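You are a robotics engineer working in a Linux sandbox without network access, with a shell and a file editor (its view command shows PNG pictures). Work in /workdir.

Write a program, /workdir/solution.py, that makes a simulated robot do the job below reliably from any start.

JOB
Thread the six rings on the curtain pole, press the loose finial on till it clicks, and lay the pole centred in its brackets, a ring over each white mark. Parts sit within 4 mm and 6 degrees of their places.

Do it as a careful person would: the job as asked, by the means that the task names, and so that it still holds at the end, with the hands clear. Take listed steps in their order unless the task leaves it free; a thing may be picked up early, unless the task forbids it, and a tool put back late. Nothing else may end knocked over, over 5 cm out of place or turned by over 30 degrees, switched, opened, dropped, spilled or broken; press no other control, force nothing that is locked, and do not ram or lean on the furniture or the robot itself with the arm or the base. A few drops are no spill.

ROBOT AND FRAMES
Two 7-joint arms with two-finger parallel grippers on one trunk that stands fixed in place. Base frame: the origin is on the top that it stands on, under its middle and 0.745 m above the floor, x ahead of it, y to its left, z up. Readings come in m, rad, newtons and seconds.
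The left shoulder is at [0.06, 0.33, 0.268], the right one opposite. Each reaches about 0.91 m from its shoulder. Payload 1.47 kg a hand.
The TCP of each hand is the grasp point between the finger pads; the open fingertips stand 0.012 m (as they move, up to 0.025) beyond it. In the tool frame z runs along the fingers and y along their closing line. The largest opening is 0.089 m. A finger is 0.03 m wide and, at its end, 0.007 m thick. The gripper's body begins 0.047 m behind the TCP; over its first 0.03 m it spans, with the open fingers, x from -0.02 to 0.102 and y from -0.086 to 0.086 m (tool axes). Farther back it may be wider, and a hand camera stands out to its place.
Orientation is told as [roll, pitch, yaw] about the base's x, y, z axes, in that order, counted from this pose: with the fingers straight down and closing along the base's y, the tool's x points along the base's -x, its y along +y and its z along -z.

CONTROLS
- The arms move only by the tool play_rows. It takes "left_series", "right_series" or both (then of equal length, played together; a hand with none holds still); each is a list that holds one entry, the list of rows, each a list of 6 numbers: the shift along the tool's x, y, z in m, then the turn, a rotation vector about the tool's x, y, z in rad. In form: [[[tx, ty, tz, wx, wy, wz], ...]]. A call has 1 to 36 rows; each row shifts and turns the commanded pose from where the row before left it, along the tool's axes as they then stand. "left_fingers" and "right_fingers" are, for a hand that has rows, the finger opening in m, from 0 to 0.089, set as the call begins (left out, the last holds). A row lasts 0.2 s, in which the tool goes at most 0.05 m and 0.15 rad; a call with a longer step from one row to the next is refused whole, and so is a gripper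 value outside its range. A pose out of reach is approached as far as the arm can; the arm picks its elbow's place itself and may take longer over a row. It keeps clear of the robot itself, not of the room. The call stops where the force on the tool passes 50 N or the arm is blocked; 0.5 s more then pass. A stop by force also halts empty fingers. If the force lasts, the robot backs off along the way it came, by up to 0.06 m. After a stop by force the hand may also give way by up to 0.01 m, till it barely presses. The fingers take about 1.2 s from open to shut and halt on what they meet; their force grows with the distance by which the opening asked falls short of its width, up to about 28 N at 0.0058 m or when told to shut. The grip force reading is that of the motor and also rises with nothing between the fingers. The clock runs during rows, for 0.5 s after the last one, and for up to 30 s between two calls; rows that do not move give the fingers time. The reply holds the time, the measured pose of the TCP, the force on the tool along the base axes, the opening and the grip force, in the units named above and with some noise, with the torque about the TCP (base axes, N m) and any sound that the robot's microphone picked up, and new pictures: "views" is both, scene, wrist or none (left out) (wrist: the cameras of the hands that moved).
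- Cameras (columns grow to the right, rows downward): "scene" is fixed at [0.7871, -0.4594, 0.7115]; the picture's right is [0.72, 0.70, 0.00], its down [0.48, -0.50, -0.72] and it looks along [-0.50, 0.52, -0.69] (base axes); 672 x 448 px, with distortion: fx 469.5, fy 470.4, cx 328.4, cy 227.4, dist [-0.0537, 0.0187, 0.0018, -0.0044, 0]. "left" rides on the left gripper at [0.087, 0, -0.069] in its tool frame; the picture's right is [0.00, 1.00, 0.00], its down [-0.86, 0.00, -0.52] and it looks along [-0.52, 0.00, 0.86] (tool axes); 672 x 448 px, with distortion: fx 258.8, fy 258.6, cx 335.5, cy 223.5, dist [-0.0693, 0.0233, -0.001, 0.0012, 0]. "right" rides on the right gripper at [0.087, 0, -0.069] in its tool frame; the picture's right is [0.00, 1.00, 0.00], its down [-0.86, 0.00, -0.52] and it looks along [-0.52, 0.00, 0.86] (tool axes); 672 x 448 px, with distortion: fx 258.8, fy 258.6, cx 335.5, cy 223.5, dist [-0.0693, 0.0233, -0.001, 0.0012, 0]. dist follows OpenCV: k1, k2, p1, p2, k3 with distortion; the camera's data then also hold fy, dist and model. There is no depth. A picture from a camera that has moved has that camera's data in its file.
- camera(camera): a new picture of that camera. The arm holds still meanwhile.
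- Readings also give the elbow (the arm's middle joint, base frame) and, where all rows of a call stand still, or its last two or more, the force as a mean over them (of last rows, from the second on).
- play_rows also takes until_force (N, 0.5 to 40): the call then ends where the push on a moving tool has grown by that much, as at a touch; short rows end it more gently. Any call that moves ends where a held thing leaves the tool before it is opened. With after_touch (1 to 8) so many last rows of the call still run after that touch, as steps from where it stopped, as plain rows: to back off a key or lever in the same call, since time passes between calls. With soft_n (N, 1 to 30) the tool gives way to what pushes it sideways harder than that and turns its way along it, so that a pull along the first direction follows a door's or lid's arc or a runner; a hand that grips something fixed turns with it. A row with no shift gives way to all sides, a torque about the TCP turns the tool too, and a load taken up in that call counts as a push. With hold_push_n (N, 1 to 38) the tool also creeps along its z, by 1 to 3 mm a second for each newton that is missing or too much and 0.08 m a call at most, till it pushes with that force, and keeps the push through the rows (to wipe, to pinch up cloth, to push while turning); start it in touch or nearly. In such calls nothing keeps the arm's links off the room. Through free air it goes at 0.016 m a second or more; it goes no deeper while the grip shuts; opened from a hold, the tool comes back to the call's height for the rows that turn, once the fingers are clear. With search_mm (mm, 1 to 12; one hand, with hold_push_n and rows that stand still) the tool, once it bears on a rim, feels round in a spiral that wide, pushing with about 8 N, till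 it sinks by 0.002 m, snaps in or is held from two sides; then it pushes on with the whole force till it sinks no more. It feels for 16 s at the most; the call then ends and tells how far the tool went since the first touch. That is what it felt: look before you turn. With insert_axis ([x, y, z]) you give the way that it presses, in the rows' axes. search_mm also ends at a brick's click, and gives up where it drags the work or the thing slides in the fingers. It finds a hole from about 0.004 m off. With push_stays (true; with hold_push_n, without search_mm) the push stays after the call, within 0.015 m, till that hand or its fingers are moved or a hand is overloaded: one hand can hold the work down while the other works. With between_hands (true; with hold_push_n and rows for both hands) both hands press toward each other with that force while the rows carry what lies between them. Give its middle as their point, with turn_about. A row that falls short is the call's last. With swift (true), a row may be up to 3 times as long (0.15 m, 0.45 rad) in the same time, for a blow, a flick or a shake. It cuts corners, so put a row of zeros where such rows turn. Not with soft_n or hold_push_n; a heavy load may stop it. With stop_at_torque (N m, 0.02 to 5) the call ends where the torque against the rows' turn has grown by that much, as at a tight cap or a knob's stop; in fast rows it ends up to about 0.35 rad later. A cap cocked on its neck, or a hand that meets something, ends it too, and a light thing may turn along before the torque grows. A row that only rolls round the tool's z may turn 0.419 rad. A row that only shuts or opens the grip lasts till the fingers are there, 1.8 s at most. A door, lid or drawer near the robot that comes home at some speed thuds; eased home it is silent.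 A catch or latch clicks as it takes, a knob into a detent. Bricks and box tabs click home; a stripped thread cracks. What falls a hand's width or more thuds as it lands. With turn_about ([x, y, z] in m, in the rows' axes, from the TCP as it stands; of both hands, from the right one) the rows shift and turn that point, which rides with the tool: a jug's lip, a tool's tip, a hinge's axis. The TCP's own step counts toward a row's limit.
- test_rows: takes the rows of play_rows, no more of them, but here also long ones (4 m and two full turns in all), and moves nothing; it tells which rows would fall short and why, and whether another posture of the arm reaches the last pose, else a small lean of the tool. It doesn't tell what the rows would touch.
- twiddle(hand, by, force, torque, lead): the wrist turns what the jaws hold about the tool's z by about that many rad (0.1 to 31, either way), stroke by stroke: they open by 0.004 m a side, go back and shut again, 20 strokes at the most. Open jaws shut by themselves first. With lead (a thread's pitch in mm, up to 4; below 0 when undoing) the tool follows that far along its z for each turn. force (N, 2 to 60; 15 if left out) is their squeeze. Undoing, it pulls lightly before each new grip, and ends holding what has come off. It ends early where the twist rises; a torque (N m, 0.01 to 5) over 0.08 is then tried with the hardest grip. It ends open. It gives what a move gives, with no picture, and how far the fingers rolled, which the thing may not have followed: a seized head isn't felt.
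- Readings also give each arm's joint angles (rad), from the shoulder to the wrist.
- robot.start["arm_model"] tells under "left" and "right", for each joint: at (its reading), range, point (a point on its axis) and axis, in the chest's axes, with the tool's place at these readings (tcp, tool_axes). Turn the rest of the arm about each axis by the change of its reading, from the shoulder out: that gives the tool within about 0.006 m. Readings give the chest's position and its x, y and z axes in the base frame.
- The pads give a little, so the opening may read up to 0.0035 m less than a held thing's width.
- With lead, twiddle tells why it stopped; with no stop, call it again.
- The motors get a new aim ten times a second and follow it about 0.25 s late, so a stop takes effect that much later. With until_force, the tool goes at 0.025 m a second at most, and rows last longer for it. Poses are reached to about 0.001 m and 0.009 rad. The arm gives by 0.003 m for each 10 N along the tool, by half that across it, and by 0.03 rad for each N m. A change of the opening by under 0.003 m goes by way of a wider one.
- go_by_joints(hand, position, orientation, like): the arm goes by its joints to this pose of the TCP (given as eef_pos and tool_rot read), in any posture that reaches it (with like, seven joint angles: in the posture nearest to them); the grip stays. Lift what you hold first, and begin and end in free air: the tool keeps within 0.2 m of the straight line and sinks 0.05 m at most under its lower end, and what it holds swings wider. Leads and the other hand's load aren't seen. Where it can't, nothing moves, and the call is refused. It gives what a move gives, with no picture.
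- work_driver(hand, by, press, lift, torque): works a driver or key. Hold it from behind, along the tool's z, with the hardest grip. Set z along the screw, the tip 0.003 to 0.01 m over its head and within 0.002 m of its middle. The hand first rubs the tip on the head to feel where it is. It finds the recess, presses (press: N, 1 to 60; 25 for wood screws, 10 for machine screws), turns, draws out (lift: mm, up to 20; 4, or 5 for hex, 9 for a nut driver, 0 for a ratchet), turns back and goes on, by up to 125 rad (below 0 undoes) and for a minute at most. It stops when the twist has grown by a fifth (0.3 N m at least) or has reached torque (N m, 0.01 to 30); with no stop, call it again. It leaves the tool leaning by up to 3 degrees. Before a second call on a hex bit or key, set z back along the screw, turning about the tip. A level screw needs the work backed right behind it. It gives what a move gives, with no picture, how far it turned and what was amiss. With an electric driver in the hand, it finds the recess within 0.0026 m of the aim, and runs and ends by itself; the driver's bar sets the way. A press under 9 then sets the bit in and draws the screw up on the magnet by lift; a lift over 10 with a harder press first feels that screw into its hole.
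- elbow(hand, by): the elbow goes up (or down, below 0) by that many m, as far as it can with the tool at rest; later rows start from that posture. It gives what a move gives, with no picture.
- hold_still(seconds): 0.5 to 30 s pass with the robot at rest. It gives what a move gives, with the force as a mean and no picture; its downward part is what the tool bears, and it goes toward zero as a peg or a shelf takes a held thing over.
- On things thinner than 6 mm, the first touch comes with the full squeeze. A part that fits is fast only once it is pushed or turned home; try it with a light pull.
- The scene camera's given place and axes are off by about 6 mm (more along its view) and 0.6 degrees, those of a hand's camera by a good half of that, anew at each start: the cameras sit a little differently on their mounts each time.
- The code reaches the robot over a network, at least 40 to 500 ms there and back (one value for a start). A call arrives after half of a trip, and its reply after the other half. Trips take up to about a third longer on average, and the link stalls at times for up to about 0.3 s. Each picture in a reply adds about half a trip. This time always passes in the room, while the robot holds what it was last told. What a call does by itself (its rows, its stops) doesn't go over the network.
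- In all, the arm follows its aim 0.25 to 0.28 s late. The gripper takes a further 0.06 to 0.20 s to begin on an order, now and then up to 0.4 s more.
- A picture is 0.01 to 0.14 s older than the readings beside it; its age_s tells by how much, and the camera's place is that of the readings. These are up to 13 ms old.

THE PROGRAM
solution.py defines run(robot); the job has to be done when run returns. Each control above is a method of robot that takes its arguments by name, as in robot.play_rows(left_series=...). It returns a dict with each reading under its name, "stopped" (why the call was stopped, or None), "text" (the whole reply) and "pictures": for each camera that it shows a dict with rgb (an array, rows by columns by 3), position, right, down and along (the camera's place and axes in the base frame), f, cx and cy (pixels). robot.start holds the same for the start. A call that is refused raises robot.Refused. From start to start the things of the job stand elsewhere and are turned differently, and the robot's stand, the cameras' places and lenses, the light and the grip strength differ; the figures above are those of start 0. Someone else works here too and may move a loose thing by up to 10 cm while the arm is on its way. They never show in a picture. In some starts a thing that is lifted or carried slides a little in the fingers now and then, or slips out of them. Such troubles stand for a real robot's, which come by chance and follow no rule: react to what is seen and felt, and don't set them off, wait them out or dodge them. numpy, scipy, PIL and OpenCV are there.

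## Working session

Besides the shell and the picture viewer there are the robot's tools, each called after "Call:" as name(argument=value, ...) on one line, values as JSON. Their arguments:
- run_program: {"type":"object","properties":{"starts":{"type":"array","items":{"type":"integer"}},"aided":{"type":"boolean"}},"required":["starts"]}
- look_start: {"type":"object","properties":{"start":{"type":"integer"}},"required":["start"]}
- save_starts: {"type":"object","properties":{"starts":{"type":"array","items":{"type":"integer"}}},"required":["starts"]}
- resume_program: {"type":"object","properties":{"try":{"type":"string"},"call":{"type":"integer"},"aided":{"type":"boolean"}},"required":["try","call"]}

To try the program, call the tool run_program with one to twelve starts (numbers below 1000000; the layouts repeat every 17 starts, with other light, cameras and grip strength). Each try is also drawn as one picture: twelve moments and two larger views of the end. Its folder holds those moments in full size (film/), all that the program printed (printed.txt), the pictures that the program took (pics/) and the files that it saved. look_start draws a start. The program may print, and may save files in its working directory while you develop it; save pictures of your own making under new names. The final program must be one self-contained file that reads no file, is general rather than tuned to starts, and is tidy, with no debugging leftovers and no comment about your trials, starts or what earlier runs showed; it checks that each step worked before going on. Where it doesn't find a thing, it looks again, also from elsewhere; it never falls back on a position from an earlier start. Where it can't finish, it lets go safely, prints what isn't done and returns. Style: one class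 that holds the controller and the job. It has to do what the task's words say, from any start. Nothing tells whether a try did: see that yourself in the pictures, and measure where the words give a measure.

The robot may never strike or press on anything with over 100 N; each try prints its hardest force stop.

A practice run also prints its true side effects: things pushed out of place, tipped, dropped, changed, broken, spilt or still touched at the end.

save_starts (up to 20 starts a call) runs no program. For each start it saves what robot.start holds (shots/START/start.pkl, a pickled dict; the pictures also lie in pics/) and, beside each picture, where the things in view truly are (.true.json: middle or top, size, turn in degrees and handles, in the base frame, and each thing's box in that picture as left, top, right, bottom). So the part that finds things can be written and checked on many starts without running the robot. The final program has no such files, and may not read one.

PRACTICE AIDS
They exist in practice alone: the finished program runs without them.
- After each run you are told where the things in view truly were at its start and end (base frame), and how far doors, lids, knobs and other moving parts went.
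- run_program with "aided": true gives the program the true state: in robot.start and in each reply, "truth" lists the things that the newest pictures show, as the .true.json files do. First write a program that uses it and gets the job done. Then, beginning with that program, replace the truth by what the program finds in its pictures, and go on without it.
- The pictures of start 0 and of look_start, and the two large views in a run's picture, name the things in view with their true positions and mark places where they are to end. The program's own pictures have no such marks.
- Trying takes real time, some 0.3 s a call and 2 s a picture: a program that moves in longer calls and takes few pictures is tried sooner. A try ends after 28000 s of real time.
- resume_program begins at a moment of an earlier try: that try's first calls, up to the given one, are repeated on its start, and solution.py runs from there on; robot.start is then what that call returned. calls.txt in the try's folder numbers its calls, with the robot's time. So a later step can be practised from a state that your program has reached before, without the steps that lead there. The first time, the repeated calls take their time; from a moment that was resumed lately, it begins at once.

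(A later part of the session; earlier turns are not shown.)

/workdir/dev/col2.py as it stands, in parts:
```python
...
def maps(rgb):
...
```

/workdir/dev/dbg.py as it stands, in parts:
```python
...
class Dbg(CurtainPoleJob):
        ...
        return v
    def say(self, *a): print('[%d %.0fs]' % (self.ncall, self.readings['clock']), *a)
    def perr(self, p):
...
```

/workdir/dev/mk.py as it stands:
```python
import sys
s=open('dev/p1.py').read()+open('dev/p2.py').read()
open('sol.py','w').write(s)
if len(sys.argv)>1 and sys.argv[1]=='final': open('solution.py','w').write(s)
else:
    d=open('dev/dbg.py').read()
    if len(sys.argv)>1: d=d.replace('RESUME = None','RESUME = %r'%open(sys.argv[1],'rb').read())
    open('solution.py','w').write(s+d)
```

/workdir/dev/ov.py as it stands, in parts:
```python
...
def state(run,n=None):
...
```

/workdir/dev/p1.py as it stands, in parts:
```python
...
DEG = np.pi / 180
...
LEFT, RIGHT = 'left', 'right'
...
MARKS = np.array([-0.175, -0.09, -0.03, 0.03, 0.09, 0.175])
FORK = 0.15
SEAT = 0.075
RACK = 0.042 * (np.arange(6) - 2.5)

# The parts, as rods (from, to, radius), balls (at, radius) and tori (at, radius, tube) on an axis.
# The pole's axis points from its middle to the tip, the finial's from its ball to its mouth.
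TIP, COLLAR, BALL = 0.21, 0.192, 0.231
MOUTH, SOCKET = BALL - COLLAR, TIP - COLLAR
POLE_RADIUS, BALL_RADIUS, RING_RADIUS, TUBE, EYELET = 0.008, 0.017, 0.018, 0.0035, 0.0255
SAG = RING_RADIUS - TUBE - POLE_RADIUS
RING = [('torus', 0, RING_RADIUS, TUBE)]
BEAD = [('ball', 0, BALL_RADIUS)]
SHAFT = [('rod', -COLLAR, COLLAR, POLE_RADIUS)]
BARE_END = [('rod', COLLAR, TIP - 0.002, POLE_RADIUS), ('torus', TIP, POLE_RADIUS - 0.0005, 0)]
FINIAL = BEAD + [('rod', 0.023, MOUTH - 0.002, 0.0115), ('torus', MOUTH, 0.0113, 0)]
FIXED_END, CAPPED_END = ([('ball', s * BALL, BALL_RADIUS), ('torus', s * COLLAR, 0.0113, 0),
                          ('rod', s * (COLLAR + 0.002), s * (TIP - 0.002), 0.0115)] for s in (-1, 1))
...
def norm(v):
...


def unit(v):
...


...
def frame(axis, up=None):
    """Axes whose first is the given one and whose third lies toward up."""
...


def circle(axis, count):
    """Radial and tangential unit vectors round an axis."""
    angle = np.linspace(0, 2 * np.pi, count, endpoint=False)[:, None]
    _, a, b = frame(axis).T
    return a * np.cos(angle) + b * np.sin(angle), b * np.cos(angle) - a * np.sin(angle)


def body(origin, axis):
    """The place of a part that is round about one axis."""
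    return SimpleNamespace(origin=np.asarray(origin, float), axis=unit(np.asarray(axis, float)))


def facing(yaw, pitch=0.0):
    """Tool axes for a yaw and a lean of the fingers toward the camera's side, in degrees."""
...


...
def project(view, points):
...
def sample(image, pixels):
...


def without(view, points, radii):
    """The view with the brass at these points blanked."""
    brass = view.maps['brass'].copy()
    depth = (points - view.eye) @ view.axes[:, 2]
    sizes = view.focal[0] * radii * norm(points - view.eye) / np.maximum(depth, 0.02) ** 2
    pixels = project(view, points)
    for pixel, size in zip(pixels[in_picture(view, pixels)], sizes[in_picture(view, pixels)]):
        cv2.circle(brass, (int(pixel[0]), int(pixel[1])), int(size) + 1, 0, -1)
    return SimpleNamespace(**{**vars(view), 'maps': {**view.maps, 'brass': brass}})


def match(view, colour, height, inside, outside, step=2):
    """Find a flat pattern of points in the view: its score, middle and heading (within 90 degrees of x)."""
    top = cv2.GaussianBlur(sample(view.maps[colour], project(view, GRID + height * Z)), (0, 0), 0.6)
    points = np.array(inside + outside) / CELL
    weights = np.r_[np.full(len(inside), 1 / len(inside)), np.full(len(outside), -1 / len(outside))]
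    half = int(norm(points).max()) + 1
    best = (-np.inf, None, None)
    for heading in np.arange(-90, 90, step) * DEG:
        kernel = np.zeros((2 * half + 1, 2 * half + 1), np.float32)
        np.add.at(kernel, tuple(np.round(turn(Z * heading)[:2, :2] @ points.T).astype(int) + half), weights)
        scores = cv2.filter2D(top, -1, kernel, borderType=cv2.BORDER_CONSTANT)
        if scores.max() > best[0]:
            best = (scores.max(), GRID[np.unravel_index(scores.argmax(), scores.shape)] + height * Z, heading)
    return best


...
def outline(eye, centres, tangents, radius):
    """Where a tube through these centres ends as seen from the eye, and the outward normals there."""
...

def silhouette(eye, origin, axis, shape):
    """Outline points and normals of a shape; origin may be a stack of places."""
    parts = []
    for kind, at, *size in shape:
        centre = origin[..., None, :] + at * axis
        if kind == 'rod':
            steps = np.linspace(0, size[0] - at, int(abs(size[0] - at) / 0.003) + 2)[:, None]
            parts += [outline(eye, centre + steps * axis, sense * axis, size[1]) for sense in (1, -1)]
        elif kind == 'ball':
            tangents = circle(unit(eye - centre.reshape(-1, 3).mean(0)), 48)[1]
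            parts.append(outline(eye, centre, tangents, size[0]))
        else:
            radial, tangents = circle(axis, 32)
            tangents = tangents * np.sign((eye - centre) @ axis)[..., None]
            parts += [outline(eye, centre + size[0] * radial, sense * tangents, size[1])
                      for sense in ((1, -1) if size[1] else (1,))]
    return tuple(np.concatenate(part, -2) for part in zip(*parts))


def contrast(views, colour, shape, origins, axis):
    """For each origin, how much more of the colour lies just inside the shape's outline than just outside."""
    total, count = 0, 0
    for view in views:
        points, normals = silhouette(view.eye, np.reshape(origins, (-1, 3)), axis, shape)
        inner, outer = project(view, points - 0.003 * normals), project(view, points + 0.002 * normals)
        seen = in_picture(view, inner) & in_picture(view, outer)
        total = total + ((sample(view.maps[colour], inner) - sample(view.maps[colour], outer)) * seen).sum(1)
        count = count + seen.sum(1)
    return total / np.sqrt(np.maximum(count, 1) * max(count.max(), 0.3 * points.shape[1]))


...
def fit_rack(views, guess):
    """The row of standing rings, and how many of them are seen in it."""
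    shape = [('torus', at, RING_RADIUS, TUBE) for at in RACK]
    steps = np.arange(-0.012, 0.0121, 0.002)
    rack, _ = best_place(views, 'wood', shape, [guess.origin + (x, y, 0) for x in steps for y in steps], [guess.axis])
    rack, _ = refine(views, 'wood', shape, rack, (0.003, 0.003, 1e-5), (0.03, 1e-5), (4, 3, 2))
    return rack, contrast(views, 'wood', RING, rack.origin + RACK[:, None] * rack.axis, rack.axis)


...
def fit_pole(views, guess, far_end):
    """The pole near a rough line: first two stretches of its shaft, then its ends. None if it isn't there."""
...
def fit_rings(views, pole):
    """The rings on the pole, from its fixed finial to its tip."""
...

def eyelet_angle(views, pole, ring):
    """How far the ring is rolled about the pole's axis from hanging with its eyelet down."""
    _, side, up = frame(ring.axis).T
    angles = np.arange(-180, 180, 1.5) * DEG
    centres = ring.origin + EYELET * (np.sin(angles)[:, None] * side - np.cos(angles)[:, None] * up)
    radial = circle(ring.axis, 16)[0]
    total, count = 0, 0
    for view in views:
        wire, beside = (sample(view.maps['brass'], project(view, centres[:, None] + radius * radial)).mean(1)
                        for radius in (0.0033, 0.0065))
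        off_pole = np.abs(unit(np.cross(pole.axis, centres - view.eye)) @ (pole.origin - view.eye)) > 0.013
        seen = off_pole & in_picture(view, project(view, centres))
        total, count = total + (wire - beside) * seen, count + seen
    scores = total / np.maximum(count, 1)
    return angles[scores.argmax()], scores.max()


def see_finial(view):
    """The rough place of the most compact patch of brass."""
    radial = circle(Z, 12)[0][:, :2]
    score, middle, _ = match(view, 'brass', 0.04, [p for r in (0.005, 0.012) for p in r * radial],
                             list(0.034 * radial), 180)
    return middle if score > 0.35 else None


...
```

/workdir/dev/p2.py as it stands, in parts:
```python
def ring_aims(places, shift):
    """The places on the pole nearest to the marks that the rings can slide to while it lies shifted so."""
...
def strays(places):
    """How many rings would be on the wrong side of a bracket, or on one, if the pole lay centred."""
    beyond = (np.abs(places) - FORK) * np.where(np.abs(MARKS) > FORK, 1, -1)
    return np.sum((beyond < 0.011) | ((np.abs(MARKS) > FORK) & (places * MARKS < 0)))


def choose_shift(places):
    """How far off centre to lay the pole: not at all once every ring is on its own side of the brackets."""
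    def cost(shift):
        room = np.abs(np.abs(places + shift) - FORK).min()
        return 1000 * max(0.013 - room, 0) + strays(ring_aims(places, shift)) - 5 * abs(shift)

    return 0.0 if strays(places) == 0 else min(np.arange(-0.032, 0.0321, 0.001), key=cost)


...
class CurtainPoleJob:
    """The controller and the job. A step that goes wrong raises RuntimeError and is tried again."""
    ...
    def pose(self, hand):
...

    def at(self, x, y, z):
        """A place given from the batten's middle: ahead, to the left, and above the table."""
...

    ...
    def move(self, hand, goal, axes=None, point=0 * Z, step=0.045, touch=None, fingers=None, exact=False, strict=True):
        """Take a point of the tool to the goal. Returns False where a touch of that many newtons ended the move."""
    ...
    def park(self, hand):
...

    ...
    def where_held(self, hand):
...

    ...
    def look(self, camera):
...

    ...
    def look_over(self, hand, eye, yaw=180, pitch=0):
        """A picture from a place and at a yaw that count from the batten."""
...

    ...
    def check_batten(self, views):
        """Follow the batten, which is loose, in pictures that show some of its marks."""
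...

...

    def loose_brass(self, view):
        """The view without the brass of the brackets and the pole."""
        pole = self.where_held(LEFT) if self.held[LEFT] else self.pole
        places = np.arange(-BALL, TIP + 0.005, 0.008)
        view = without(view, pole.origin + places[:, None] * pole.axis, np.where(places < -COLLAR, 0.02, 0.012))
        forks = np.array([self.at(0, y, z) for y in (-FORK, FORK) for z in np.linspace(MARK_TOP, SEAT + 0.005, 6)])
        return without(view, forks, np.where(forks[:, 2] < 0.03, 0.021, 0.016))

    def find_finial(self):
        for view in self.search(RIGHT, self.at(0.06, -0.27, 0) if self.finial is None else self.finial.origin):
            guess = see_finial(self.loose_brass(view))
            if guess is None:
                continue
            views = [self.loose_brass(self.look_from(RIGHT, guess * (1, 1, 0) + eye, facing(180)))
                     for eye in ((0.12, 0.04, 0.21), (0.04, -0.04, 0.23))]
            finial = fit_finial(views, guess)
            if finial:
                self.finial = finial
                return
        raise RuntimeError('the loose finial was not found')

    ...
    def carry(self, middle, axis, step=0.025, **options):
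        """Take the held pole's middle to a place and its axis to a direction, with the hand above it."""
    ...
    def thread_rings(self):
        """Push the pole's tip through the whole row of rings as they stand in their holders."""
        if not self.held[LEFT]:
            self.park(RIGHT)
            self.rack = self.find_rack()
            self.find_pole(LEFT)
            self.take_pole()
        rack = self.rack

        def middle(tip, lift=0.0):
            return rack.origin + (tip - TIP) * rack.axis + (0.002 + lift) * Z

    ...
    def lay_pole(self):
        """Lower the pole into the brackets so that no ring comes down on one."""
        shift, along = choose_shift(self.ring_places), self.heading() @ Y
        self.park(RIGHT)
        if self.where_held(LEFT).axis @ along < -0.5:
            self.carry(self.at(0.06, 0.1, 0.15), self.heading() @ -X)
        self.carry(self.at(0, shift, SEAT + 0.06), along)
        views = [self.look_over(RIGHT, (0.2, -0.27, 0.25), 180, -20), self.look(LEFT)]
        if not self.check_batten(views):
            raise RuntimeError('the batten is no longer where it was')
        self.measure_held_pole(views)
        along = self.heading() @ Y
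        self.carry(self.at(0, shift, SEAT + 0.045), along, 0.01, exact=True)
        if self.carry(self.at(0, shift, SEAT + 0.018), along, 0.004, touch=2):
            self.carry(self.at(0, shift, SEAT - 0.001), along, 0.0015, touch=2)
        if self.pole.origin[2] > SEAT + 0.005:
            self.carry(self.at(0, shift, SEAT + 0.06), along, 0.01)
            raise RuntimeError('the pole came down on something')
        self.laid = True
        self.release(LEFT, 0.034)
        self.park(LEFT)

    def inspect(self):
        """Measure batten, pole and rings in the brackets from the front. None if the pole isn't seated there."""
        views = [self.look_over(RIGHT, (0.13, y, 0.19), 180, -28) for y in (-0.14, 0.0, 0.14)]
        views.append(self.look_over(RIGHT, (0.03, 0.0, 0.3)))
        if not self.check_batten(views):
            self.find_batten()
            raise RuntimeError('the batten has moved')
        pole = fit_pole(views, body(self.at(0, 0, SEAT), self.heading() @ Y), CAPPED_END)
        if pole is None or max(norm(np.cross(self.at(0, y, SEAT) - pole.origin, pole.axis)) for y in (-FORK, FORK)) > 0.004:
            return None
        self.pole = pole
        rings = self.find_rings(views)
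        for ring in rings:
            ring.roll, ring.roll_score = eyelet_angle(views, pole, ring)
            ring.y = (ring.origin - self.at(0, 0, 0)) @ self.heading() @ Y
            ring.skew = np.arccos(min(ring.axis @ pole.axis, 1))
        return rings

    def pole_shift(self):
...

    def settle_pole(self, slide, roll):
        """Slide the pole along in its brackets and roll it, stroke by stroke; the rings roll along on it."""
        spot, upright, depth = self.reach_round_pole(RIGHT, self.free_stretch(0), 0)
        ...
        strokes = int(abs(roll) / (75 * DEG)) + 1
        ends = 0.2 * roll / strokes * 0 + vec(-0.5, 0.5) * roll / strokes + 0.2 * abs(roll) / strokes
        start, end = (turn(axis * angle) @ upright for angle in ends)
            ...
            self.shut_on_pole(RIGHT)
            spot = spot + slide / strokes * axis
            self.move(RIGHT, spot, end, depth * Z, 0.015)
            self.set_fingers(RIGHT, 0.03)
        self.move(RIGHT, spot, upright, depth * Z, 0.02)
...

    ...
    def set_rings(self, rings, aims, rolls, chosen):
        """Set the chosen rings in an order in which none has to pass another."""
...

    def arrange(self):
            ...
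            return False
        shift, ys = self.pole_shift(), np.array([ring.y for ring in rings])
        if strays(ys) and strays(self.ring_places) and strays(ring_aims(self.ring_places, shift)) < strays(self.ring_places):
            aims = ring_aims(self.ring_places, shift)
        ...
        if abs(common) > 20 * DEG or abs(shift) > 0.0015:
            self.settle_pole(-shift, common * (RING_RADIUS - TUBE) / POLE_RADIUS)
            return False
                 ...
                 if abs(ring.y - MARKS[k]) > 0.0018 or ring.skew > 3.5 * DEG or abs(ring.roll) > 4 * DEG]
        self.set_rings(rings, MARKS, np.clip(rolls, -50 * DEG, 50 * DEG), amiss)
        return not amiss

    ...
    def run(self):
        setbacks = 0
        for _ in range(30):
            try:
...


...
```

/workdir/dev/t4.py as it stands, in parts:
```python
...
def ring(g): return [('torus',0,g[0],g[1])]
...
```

View /workdir/tmp/a.png

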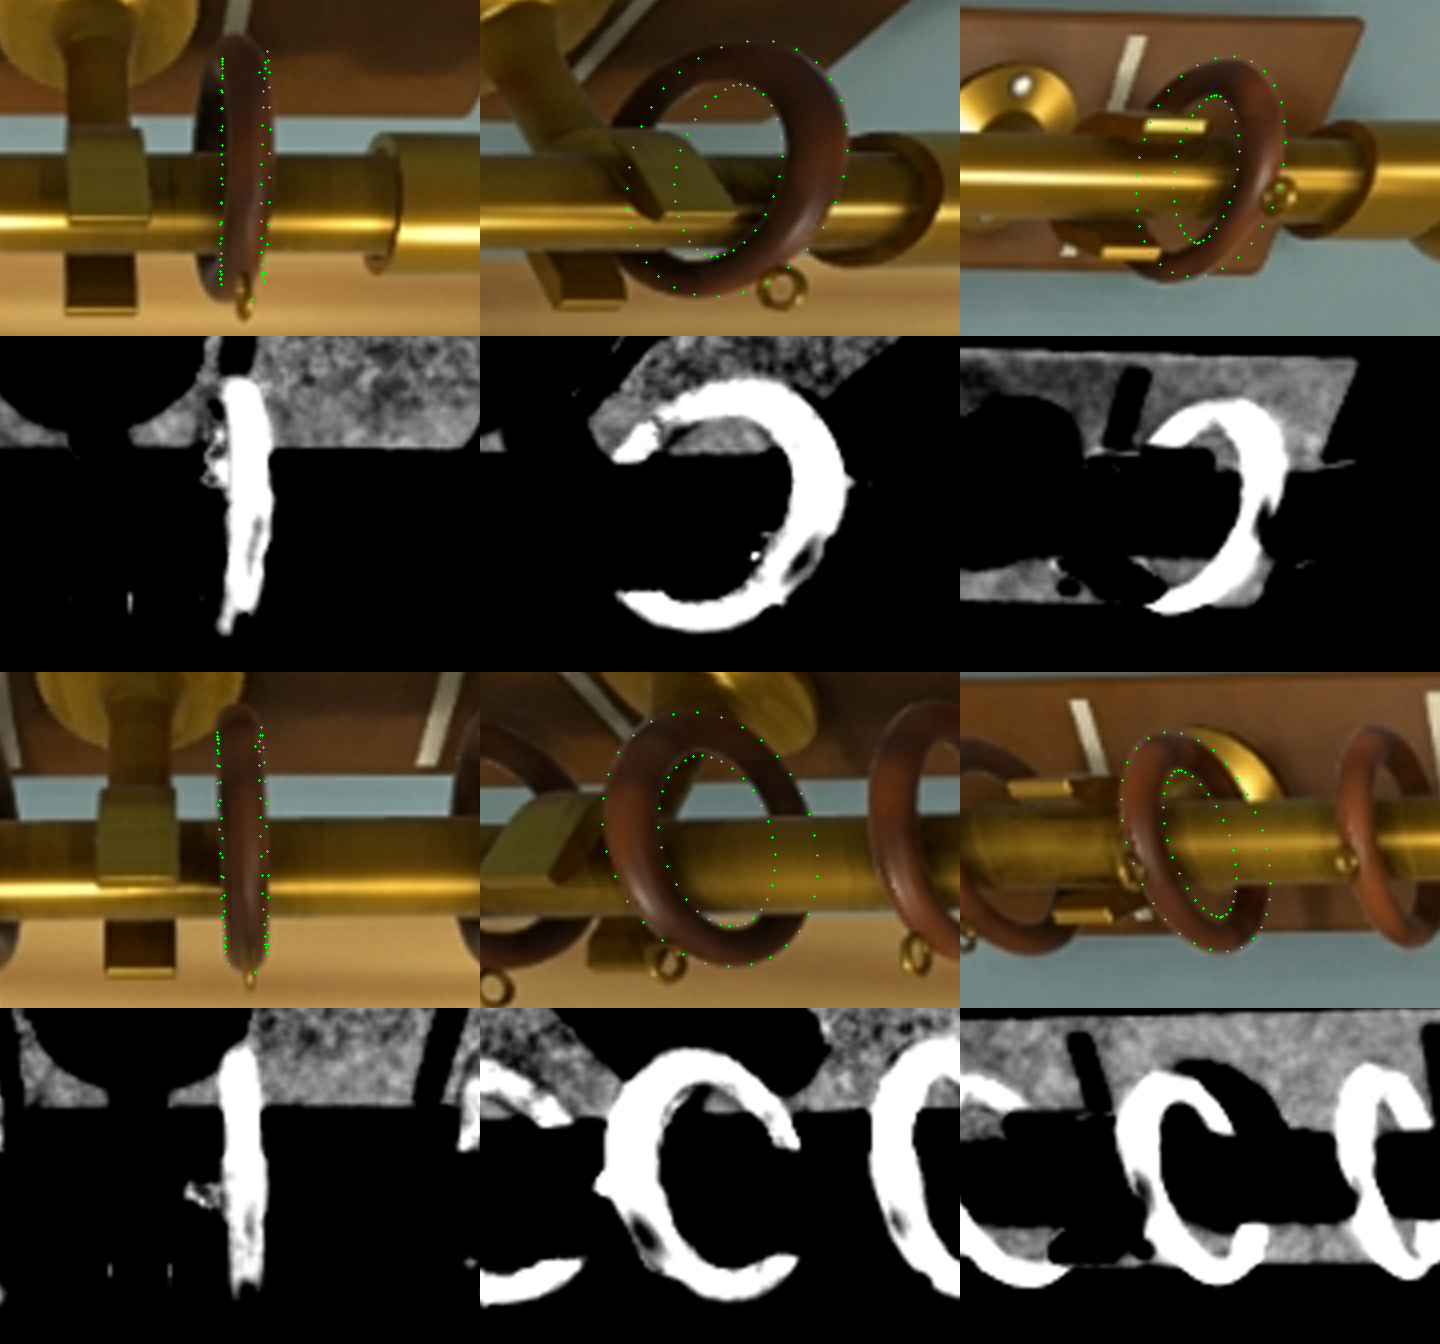

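```bash
cd /workdir && cat > dev/ed.py <<'E'
def sub(f,*pairs):
    s=open(f).read()
    for a,b in zip(pairs[::2],pairs[1::2]):
        assert s.count(a)==1,(s.count(a),a)
        s=s.replace(a,b)
    open(f,'w').write(s)
def between(f,a,b,new):
    s=open(f).read(); i=s.index(a); j=s.index(b,i+1); open(f,'w').write(s[:i]+new+s[j:])
P1,P2,DB='dev/p1.py','dev/p2.py','dev/dbg.py'
E
cat > tmp/e.py <<'E'
import sys; sys.path.insert(0,'dev')
from ed import *
between(P1,'def circle(','def body(','''def circle(axis, count, toward=None, reach=np.pi):
    """Radial and tangential unit vectors round an axis, as far as reach to both sides of a direction."""
    angle = reach * ((np.arange(count)[:, None] + 0.5) * 2 / count - 1)
    _, side, up = frame(axis, toward).T
    return up * np.cos(angle) - side * np.sin(angle), -side * np.cos(angle) - up * np.sin(angle)


''')
between(P1,'def silhouette(','def contrast(','''def silhouette(eye, origin, axis, shape):
    """Outline points and normals of a shape, of a ring only on its near side. origin may be a stack of places."""
    parts = []
    for kind, at, *size in shape:
        centre = origin[..., None, :] + at * axis
        toward = unit(eye - centre.reshape(-1, 3).mean(0))
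        if kind == 'rod':
            steps = np.linspace(0, size[0] - at, int(abs(size[0] - at) / 0.003) + 2)[:, None]
            parts += [outline(eye, centre + steps * axis, sense * axis, size[1]) for sense in (1, -1)]
        elif kind == 'ball':
            parts.append(outline(eye, centre, circle(toward, 48)[1], size[0]))
        elif kind == 'rim':
            radial, tangents = circle(axis, 32)
            parts.append(outline(eye, centre + size[0] * radial, tangents * np.sign((eye - centre) @ axis)[..., None], 0))
        else:
            radial, tangents = circle(axis, 24, toward, 100 * DEG)
            parts += [outline(eye, centre + RING_RADIUS * radial, sense * tangents, TUBE) for sense in (1, -1)]
    return tuple(np.concatenate(part, -2) for part in zip(*parts))


''')
sub(P1,"RING = [('torus', 0, RING_RADIUS, TUBE)]","RING = [('ring', 0)]",
"('torus', TIP, POLE_RADIUS - 0.0005, 0)","('rim', TIP, POLE_RADIUS - 0.0005)",
"('torus', MOUTH, 0.0113, 0)","('rim', MOUTH, 0.0113)","('torus', s * COLLAR, 0.0113, 0)","('rim', s * COLLAR, 0.0113)",
"[('torus', at, RING_RADIUS, TUBE) for at in RACK]","[('ring', at) for at in RACK]",
"balls (at, radius) and tori (at, radius, tube) on an axis","balls and rims (at, radius) and rings (at) on an axis")
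between(P1,'def eyelet_angle(','def see_finial(','''def eyelet_angle(views, ring):
    """How far the ring is rolled about its axis from hanging with its eyelet down, and how well that is seen."""
    _, side, up = frame(ring.axis).T
    angles = np.arange(-180, 180, 1.0) * DEG
    centres = ring.origin + EYELET * (np.sin(angles)[:, None] * side - np.cos(angles)[:, None] * up)
    radial = circle(ring.axis, 16)[0]
    scores = 0
    for view in views:
        wire, beside = (sample(view.maps['brass'], project(view, centres[:, None] + radius * radial)).mean(1)
                        for radius in (0.0033, 0.0075))
        scores = scores + wire - beside
    return angles[scores.argmax()], scores.max()


''')
between(P2,'    def loose_brass(','    def find_finial(','''    def loose_brass(self, view, margin):
        """The view without the brass of the brackets and the pole, and a margin round them."""
        pole = self.where_held(LEFT) if self.held[LEFT] else self.pole
        places = np.arange(-BALL, BALL if self.capped else TIP, 0.004)
        radii = np.select([np.abs(places) > TIP + 0.012, np.abs(places) > COLLAR], [BALL_RADIUS, 0.012], POLE_RADIUS)
        view = without(view, pole.origin + places[:, None] * pole.axis, radii + margin)
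        parts = np.array([(x, fork + y, z, radius) for fork in (-FORK, FORK) for x, y, z, radius in BRACKET])
        return without(view, np.array([self.at(*part[:3]) for part in parts]), parts[:, 3] + margin)

''')
sub(P1,"RACK = 0.042","""BRACKET = ([(0.012 * np.cos(a), 0.012 * np.sin(a), 0.03, 0.006) for a in np.arange(12) * 30 * DEG]
           + [(0, 0, z, 0.007) for z in np.arange(0.03, 0.065, 0.005)]
           + [(x, 0, z, 0.006) for x in (-0.009, 0.009) for z in np.arange(0.067, 0.088, 0.005)])
RACK = 0.042""")
between(P1,'def without(','def match(','''def without(view, points, radii):
    """The view with the brass of balls round these points blanked."""
    brass = view.maps['brass'].copy()
    for point, radius in zip(points, radii):
        if (point - view.eye) @ view.axes[:, 2] > 0.03:
            edge = project(view, point + radius * circle(unit(view.eye - point), 12)[0])
            cv2.fillConvexPoly(brass, np.round(edge).astype(np.int32), 0)
    return SimpleNamespace(**{**vars(view), 'maps': {**view.maps, 'brass': brass}})


''')
sub(P2,"self.loose_brass(view))","self.loose_brass(view, 0.004))",
"facing(180)))\n                     for eye","facing(180)), 0.002)\n                     for eye",
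"        for ring in rings:\n            ring.roll, ring.roll_score = eyelet_angle(views, pole, ring)","        views = [self.loose_brass(view, 0.001) for view in views]\n        for ring in rings:\n            ring.roll, ring.roll_score = eyelet_angle(views, ring)",
"self.settle_pole(-shift, common *","self.settle_pole(-shift, -common *","np.clip(rolls,","np.clip(-rolls,",
"0.2 * roll / strokes * 0 + ","",
"""            spot = spot + slide / strokes * axis
            self.move(RIGHT, spot, end, depth * Z, 0.015)
""","""            self.move(RIGHT, spot + 0.0015 * Z, start, depth * Z)
            spot = spot + slide / strokes * axis
            self.move(RIGHT, spot + 0.0015 * Z, end, depth * Z, 0.015)
            self.move(RIGHT, spot, end, depth * Z, 0.001)
""",
"""        self.carry(self.at(0, shift, SEAT + 0.06), along)
        views = [self.look_over(RIGHT, (0.2, -0.27, 0.25), 180, -20), self.look(LEFT)]
        if not self.check_batten(views):""","""        self.carry(self.at(0.035, shift, SEAT + 0.06), along)
        views = [self.look_over(RIGHT, (0.23, -0.28, 0.25), 180, -20), self.look(LEFT)]
        if not self.check_batten(views[1:]):""",
"self.carry(self.at(0, shift, SEAT + 0.045), along, 0.01, exact=True)","self.carry(self.at(0, shift, SEAT + 0.055), along, 0.01, exact=True)",
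"""        if self.carry(self.at(0, shift, SEAT + 0.018), along, 0.004, touch=2):
""","""        if self.carry(self.at(0, shift, SEAT + 0.018), along, 0.004, touch=2, exact=True):
""",
'''    """How many rings would be on the wrong side of a bracket, or on one, if the pole lay centred."""''','''    """Which rings would be on the wrong side of a bracket, or on one, if the pole lay centred."""''',
"return np.sum((beyond < 0.011) | ((np.abs(MARKS) > FORK) & (places * MARKS < 0)))","return (beyond < 0.011) | ((np.abs(MARKS) > FORK) & (places * MARKS < 0))",
"strays(ring_aims(places, shift)) - 5 * abs(shift)","strays(ring_aims(places, shift)).sum() - 5 * abs(shift)",
"return 0.0 if strays(places) == 0 else min(np.arange(-0.032, 0.0321, 0.001), key=cost)","return min(np.arange(-0.032, 0.0321, 0.001), key=cost) if strays(places).any() else 0.0")
between(P2,"        if strays(ys) and strays(self","            self.park(RIGHT)","""        astray, aims = strays(self.ring_places), ring_aims(self.ring_places, shift)
        if strays(aims).sum() < astray.sum():
            alone = np.diff(np.where(astray, aims, self.ring_places)).min() > 0.02
            self.set_rings(rings, aims + shift, np.zeros(6), np.flatnonzero(astray | (not alone)))
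            return False
        if abs(shift) > 0.008 or astray.any():
""")
sub(P2,"shift, ys = self.pole_shift(), np.array([ring.y for ring in rings])","shift = self.pole_shift()")
sub(DB,"    def say(self","""    def move(self, hand, goal, axes=None, point=0 * Z, *a, **k):
        ok = CurtainPoleJob.move(self, hand, goal, axes, point, *a, **k)
        p, R = self.pose(hand); e = p + R @ point - goal
        if not ok: self.say('   touch', hand, e * 1e3, self.readings[hand + '_ft_force'], self.readings[hand + '_moment'])
        elif norm(e) > 0.004: self.say('   off', hand, e * 1e3, self.readings[hand + '_joint angles'])
        return ok
    def say(self""")
sub(P2,"range(30)","range(16)")
E
python3 tmp/e.py && python3 dev/mk.py && cat > dev/t8.py <<'E'
from ov import *
run='015_start12'
for a,b in ((113,120),(136,143),(178,185),(219,226),(242,249),(347,354)):
    V=views(run,a,b); st=state(run,b+60)
    j=CurtainPoleJob.__new__(CurtainPoleJob); vars(j).update(state(run,b)); j.check_batten(V)
    j.pole=pole=fit_pole(V,body((.345,-.09,.075),Y),CAPPED_END); R=fit_rings(V,pole); W=[j.loose_brass(v,.001) for v in V]
    e=np.array([eyelet_angle(W,r) for r in R])
    print(b,np.array([r.origin[1]-j.batten[1] for r in R])*1e3,'yaw',np.degrees([np.arctan2(-r.axis[0],r.axis[1]) for r in R]),'el',np.degrees([r.axis[2] for r in R]),np.degrees(e[:,0]),e[:,1]*100)
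E
python3 dev/t8.py; python3 dev/t5.py | grep -v balance | cut -c1-150 | head -3
```

```text
120 [ -5.1  36.9  79.1 121.1 163.4 207.6] yaw [ 0.2 -0.2  1.9  3.1  4.7  2.9] el [ 0.   0.   0.1 -1.  -1.1  1.1] [ 179.  179. -180.  178.  176.  146.] [120.9 147.2 121.1  67.8  89.1 105.9]
143 [-136.9   36.8   78.8  120.9  163.9  207.5] yaw [-0.  -0.3  2.6  3.3  3.1  2.7] el [ 0.1 -0.5 -1.3 -2.   0.9  2. ] [113. 179. 179. 178. 177. 147.] [ 28.4 133.8  96.5  48.8  93.5 105.7]
185 [-169.3    4.9   46.8   88.9  131.3  174.9] yaw [ 1.4 -0.4  2.3  2.1  3.6  3.8] el [-1.   0.5 -0.2 -0.6 -0.1  1.4] [-180.  179. -180.  179.  175.  148.] [100.6 109.3 127.4  91.8  49.  106.7]
226 [-169.6    4.8   45.3   87.6  129.6  172.6] yaw [ 0.6 -0.6  1.4  1.2  2.9  1.9] el [-2.   0.4 -1.  -1.1 -0.1  0.9] [-40. -44. -38. -41. -38. -69.] [ 70.8  75.2  75.9  86.4  44.4 113. ]
249 [-170.3    3.8   45.    87.3  129.4  172.2] yaw [1.2 0.2 1.5 1.1 2.4 2.6] el [-1.6 -0.6 -0.6 -0.4  0.3  0.4] [ -79.  -83.  -78.  -85.  -35. -116.] [ 95.8 103.8 147.8 104.5  63.7  83.1]
354 [-170.3    3.8   45.3   88.2  131.   174.6] yaw [ 0.4 -0.5 -0.1 -0.3 -0.2  0. ] el [-0.5  0.3 -1.1 -1.  -1.3  0.1] [-115. -115. -115. -115.  -38. -140.] [53.6 40.7 73.  55.2 45.7  1.2]
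 batten [ 2. -1.  0.] 0.5337300300598145
 rack [ 50.  332.   30.5] [998.6  52.3   0. ]
 rack [ 49.3 329.3  30.5] [1000.     0.1   -0. ] [95.7 77.1 73.7 81.1 72.1 70.3]Traceback (most recent call last):
  File "/workdir/dev/t5.py", line 16, in <module>
    p,s,u=fit_pole([cv(st,n) for n in('left_pole','left_park','right_park')],p,BARE_END); print(' pole',(p.origin-B)*1e3,p.axis*1e3,s,u)
    ^^^^^
TypeError: cannot unpack non-iterable types.SimpleNamespace object
```

```bash
cd /workdir && wc -l dev/p1.py dev/p2.py dev/dbg.py dev/mk.py && cat dev/mk.py dev/ed.py dev/ov.py
```

```text
  434 dev/p1.py
  617 dev/p2.py
   79 dev/dbg.py
    8 dev/mk.py
 1138 total
import sys
s=open('dev/p1.py').read()+open('dev/p2.py').read()
open('sol.py','w').write(s)
if len(sys.argv)>1 and sys.argv[1]=='final': open('solution.py','w').write(s)
else:
    d=open('dev/dbg.py').read()
    if len(sys.argv)>1: d=d.replace('RESUME = None','RESUME = %r'%open(sys.argv[1],'rb').read())
    open('solution.py','w').write(s+d)
def sub(f,*pairs):
    s=open(f).read()
    for a,b in zip(pairs[::2],pairs[1::2]):
        assert s.count(a)==1,(s.count(a),a)
        s=s.replace(a,b)
    open(f,'w').write(s)
def between(f,a,b,new):
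    s=open(f).read(); i=s.index(a); j=s.index(b,i+1); open(f,'w').write(s[:i]+new+s[j:])
P1,P2,DB='dev/p1.py','dev/p2.py','dev/dbg.py'
import sys,pickle,json,glob,os; sys.path.insert(0,'.')
import sol; from sol import *
np.set_printoptions(precision=1,suppress=True,linewidth=200)
def state(run,n=None):
    fs=sorted(glob.glob(f'runs/{run}/state_*.pkl'),key=lambda f:int(f.split('_')[-1][:-4]))
    if n is not None: fs=[f for f in fs if int(f.split('_')[-1][:-4])<=n]
    return pickle.load(open(fs[-1],'rb'))
def pics(run,a,b):
    fs=sorted([f for f in glob.glob(f'runs/{run}/pics/*.png') if not os.path.basename(f).startswith('000')],key=lambda f:int(os.path.basename(f).split('_')[0]))
    cs=[int(l.split()[0]) for l in open(f'runs/{run}/calls.txt') if l.strip().endswith('camera')]
    cs=cs[len(cs)-len(fs):]
    return [f for f,c in zip(fs,cs) if a<=c<=b]
def view(f,st):
    p=json.load(open(f[:-4]+'.json')); p['rgb']=cv2.imread(f)[...,::-1]; cam=f[:-4].split('_')[-1]
    return remounted(make_view(cam,p,st['balances'].get(cam)),st['mounts'].get(cam,np.zeros(6)))
def views(run,a,b):
    st=state(run,b); return [view(f,st) for f in pics(run,a,b)]
def crop(v,centre,half,s=4,pts=None,m=None):
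    c=project(v,np.asarray(centre)[None])[0]; x0,y0=(c-half).astype(int); hx,hy=np.broadcast_to(half,2)
    src=v.rgb if m is None else np.repeat(v.maps[m][...,None]*255,3,2)
    M=np.float32([[s,0,(0.5-x0)*s-0.5],[0,s,(0.5-y0)*s-0.5]])
    im=cv2.warpAffine(src,M,(2*hx*s,2*hy*s),flags=cv2.INTER_CUBIC).clip(0,255).astype(np.uint8)
    if pts is not None:
        for q in project(v,pts): cv2.circle(im,tuple(int(t) for t in (q-[x0,y0]+.5)*s),1,(0,255,0),-1)
    return im
def save(rows,f='tmp/a.png'):
    rows=[np.hstack(r) for r in rows]; w=max(r.shape[1] for r in rows)
    cv2.imwrite(f,np.vstack([np.pad(r,((0,0),(0,w-r.shape[1]),(0,0))) for r in rows])[...,::-1])
```

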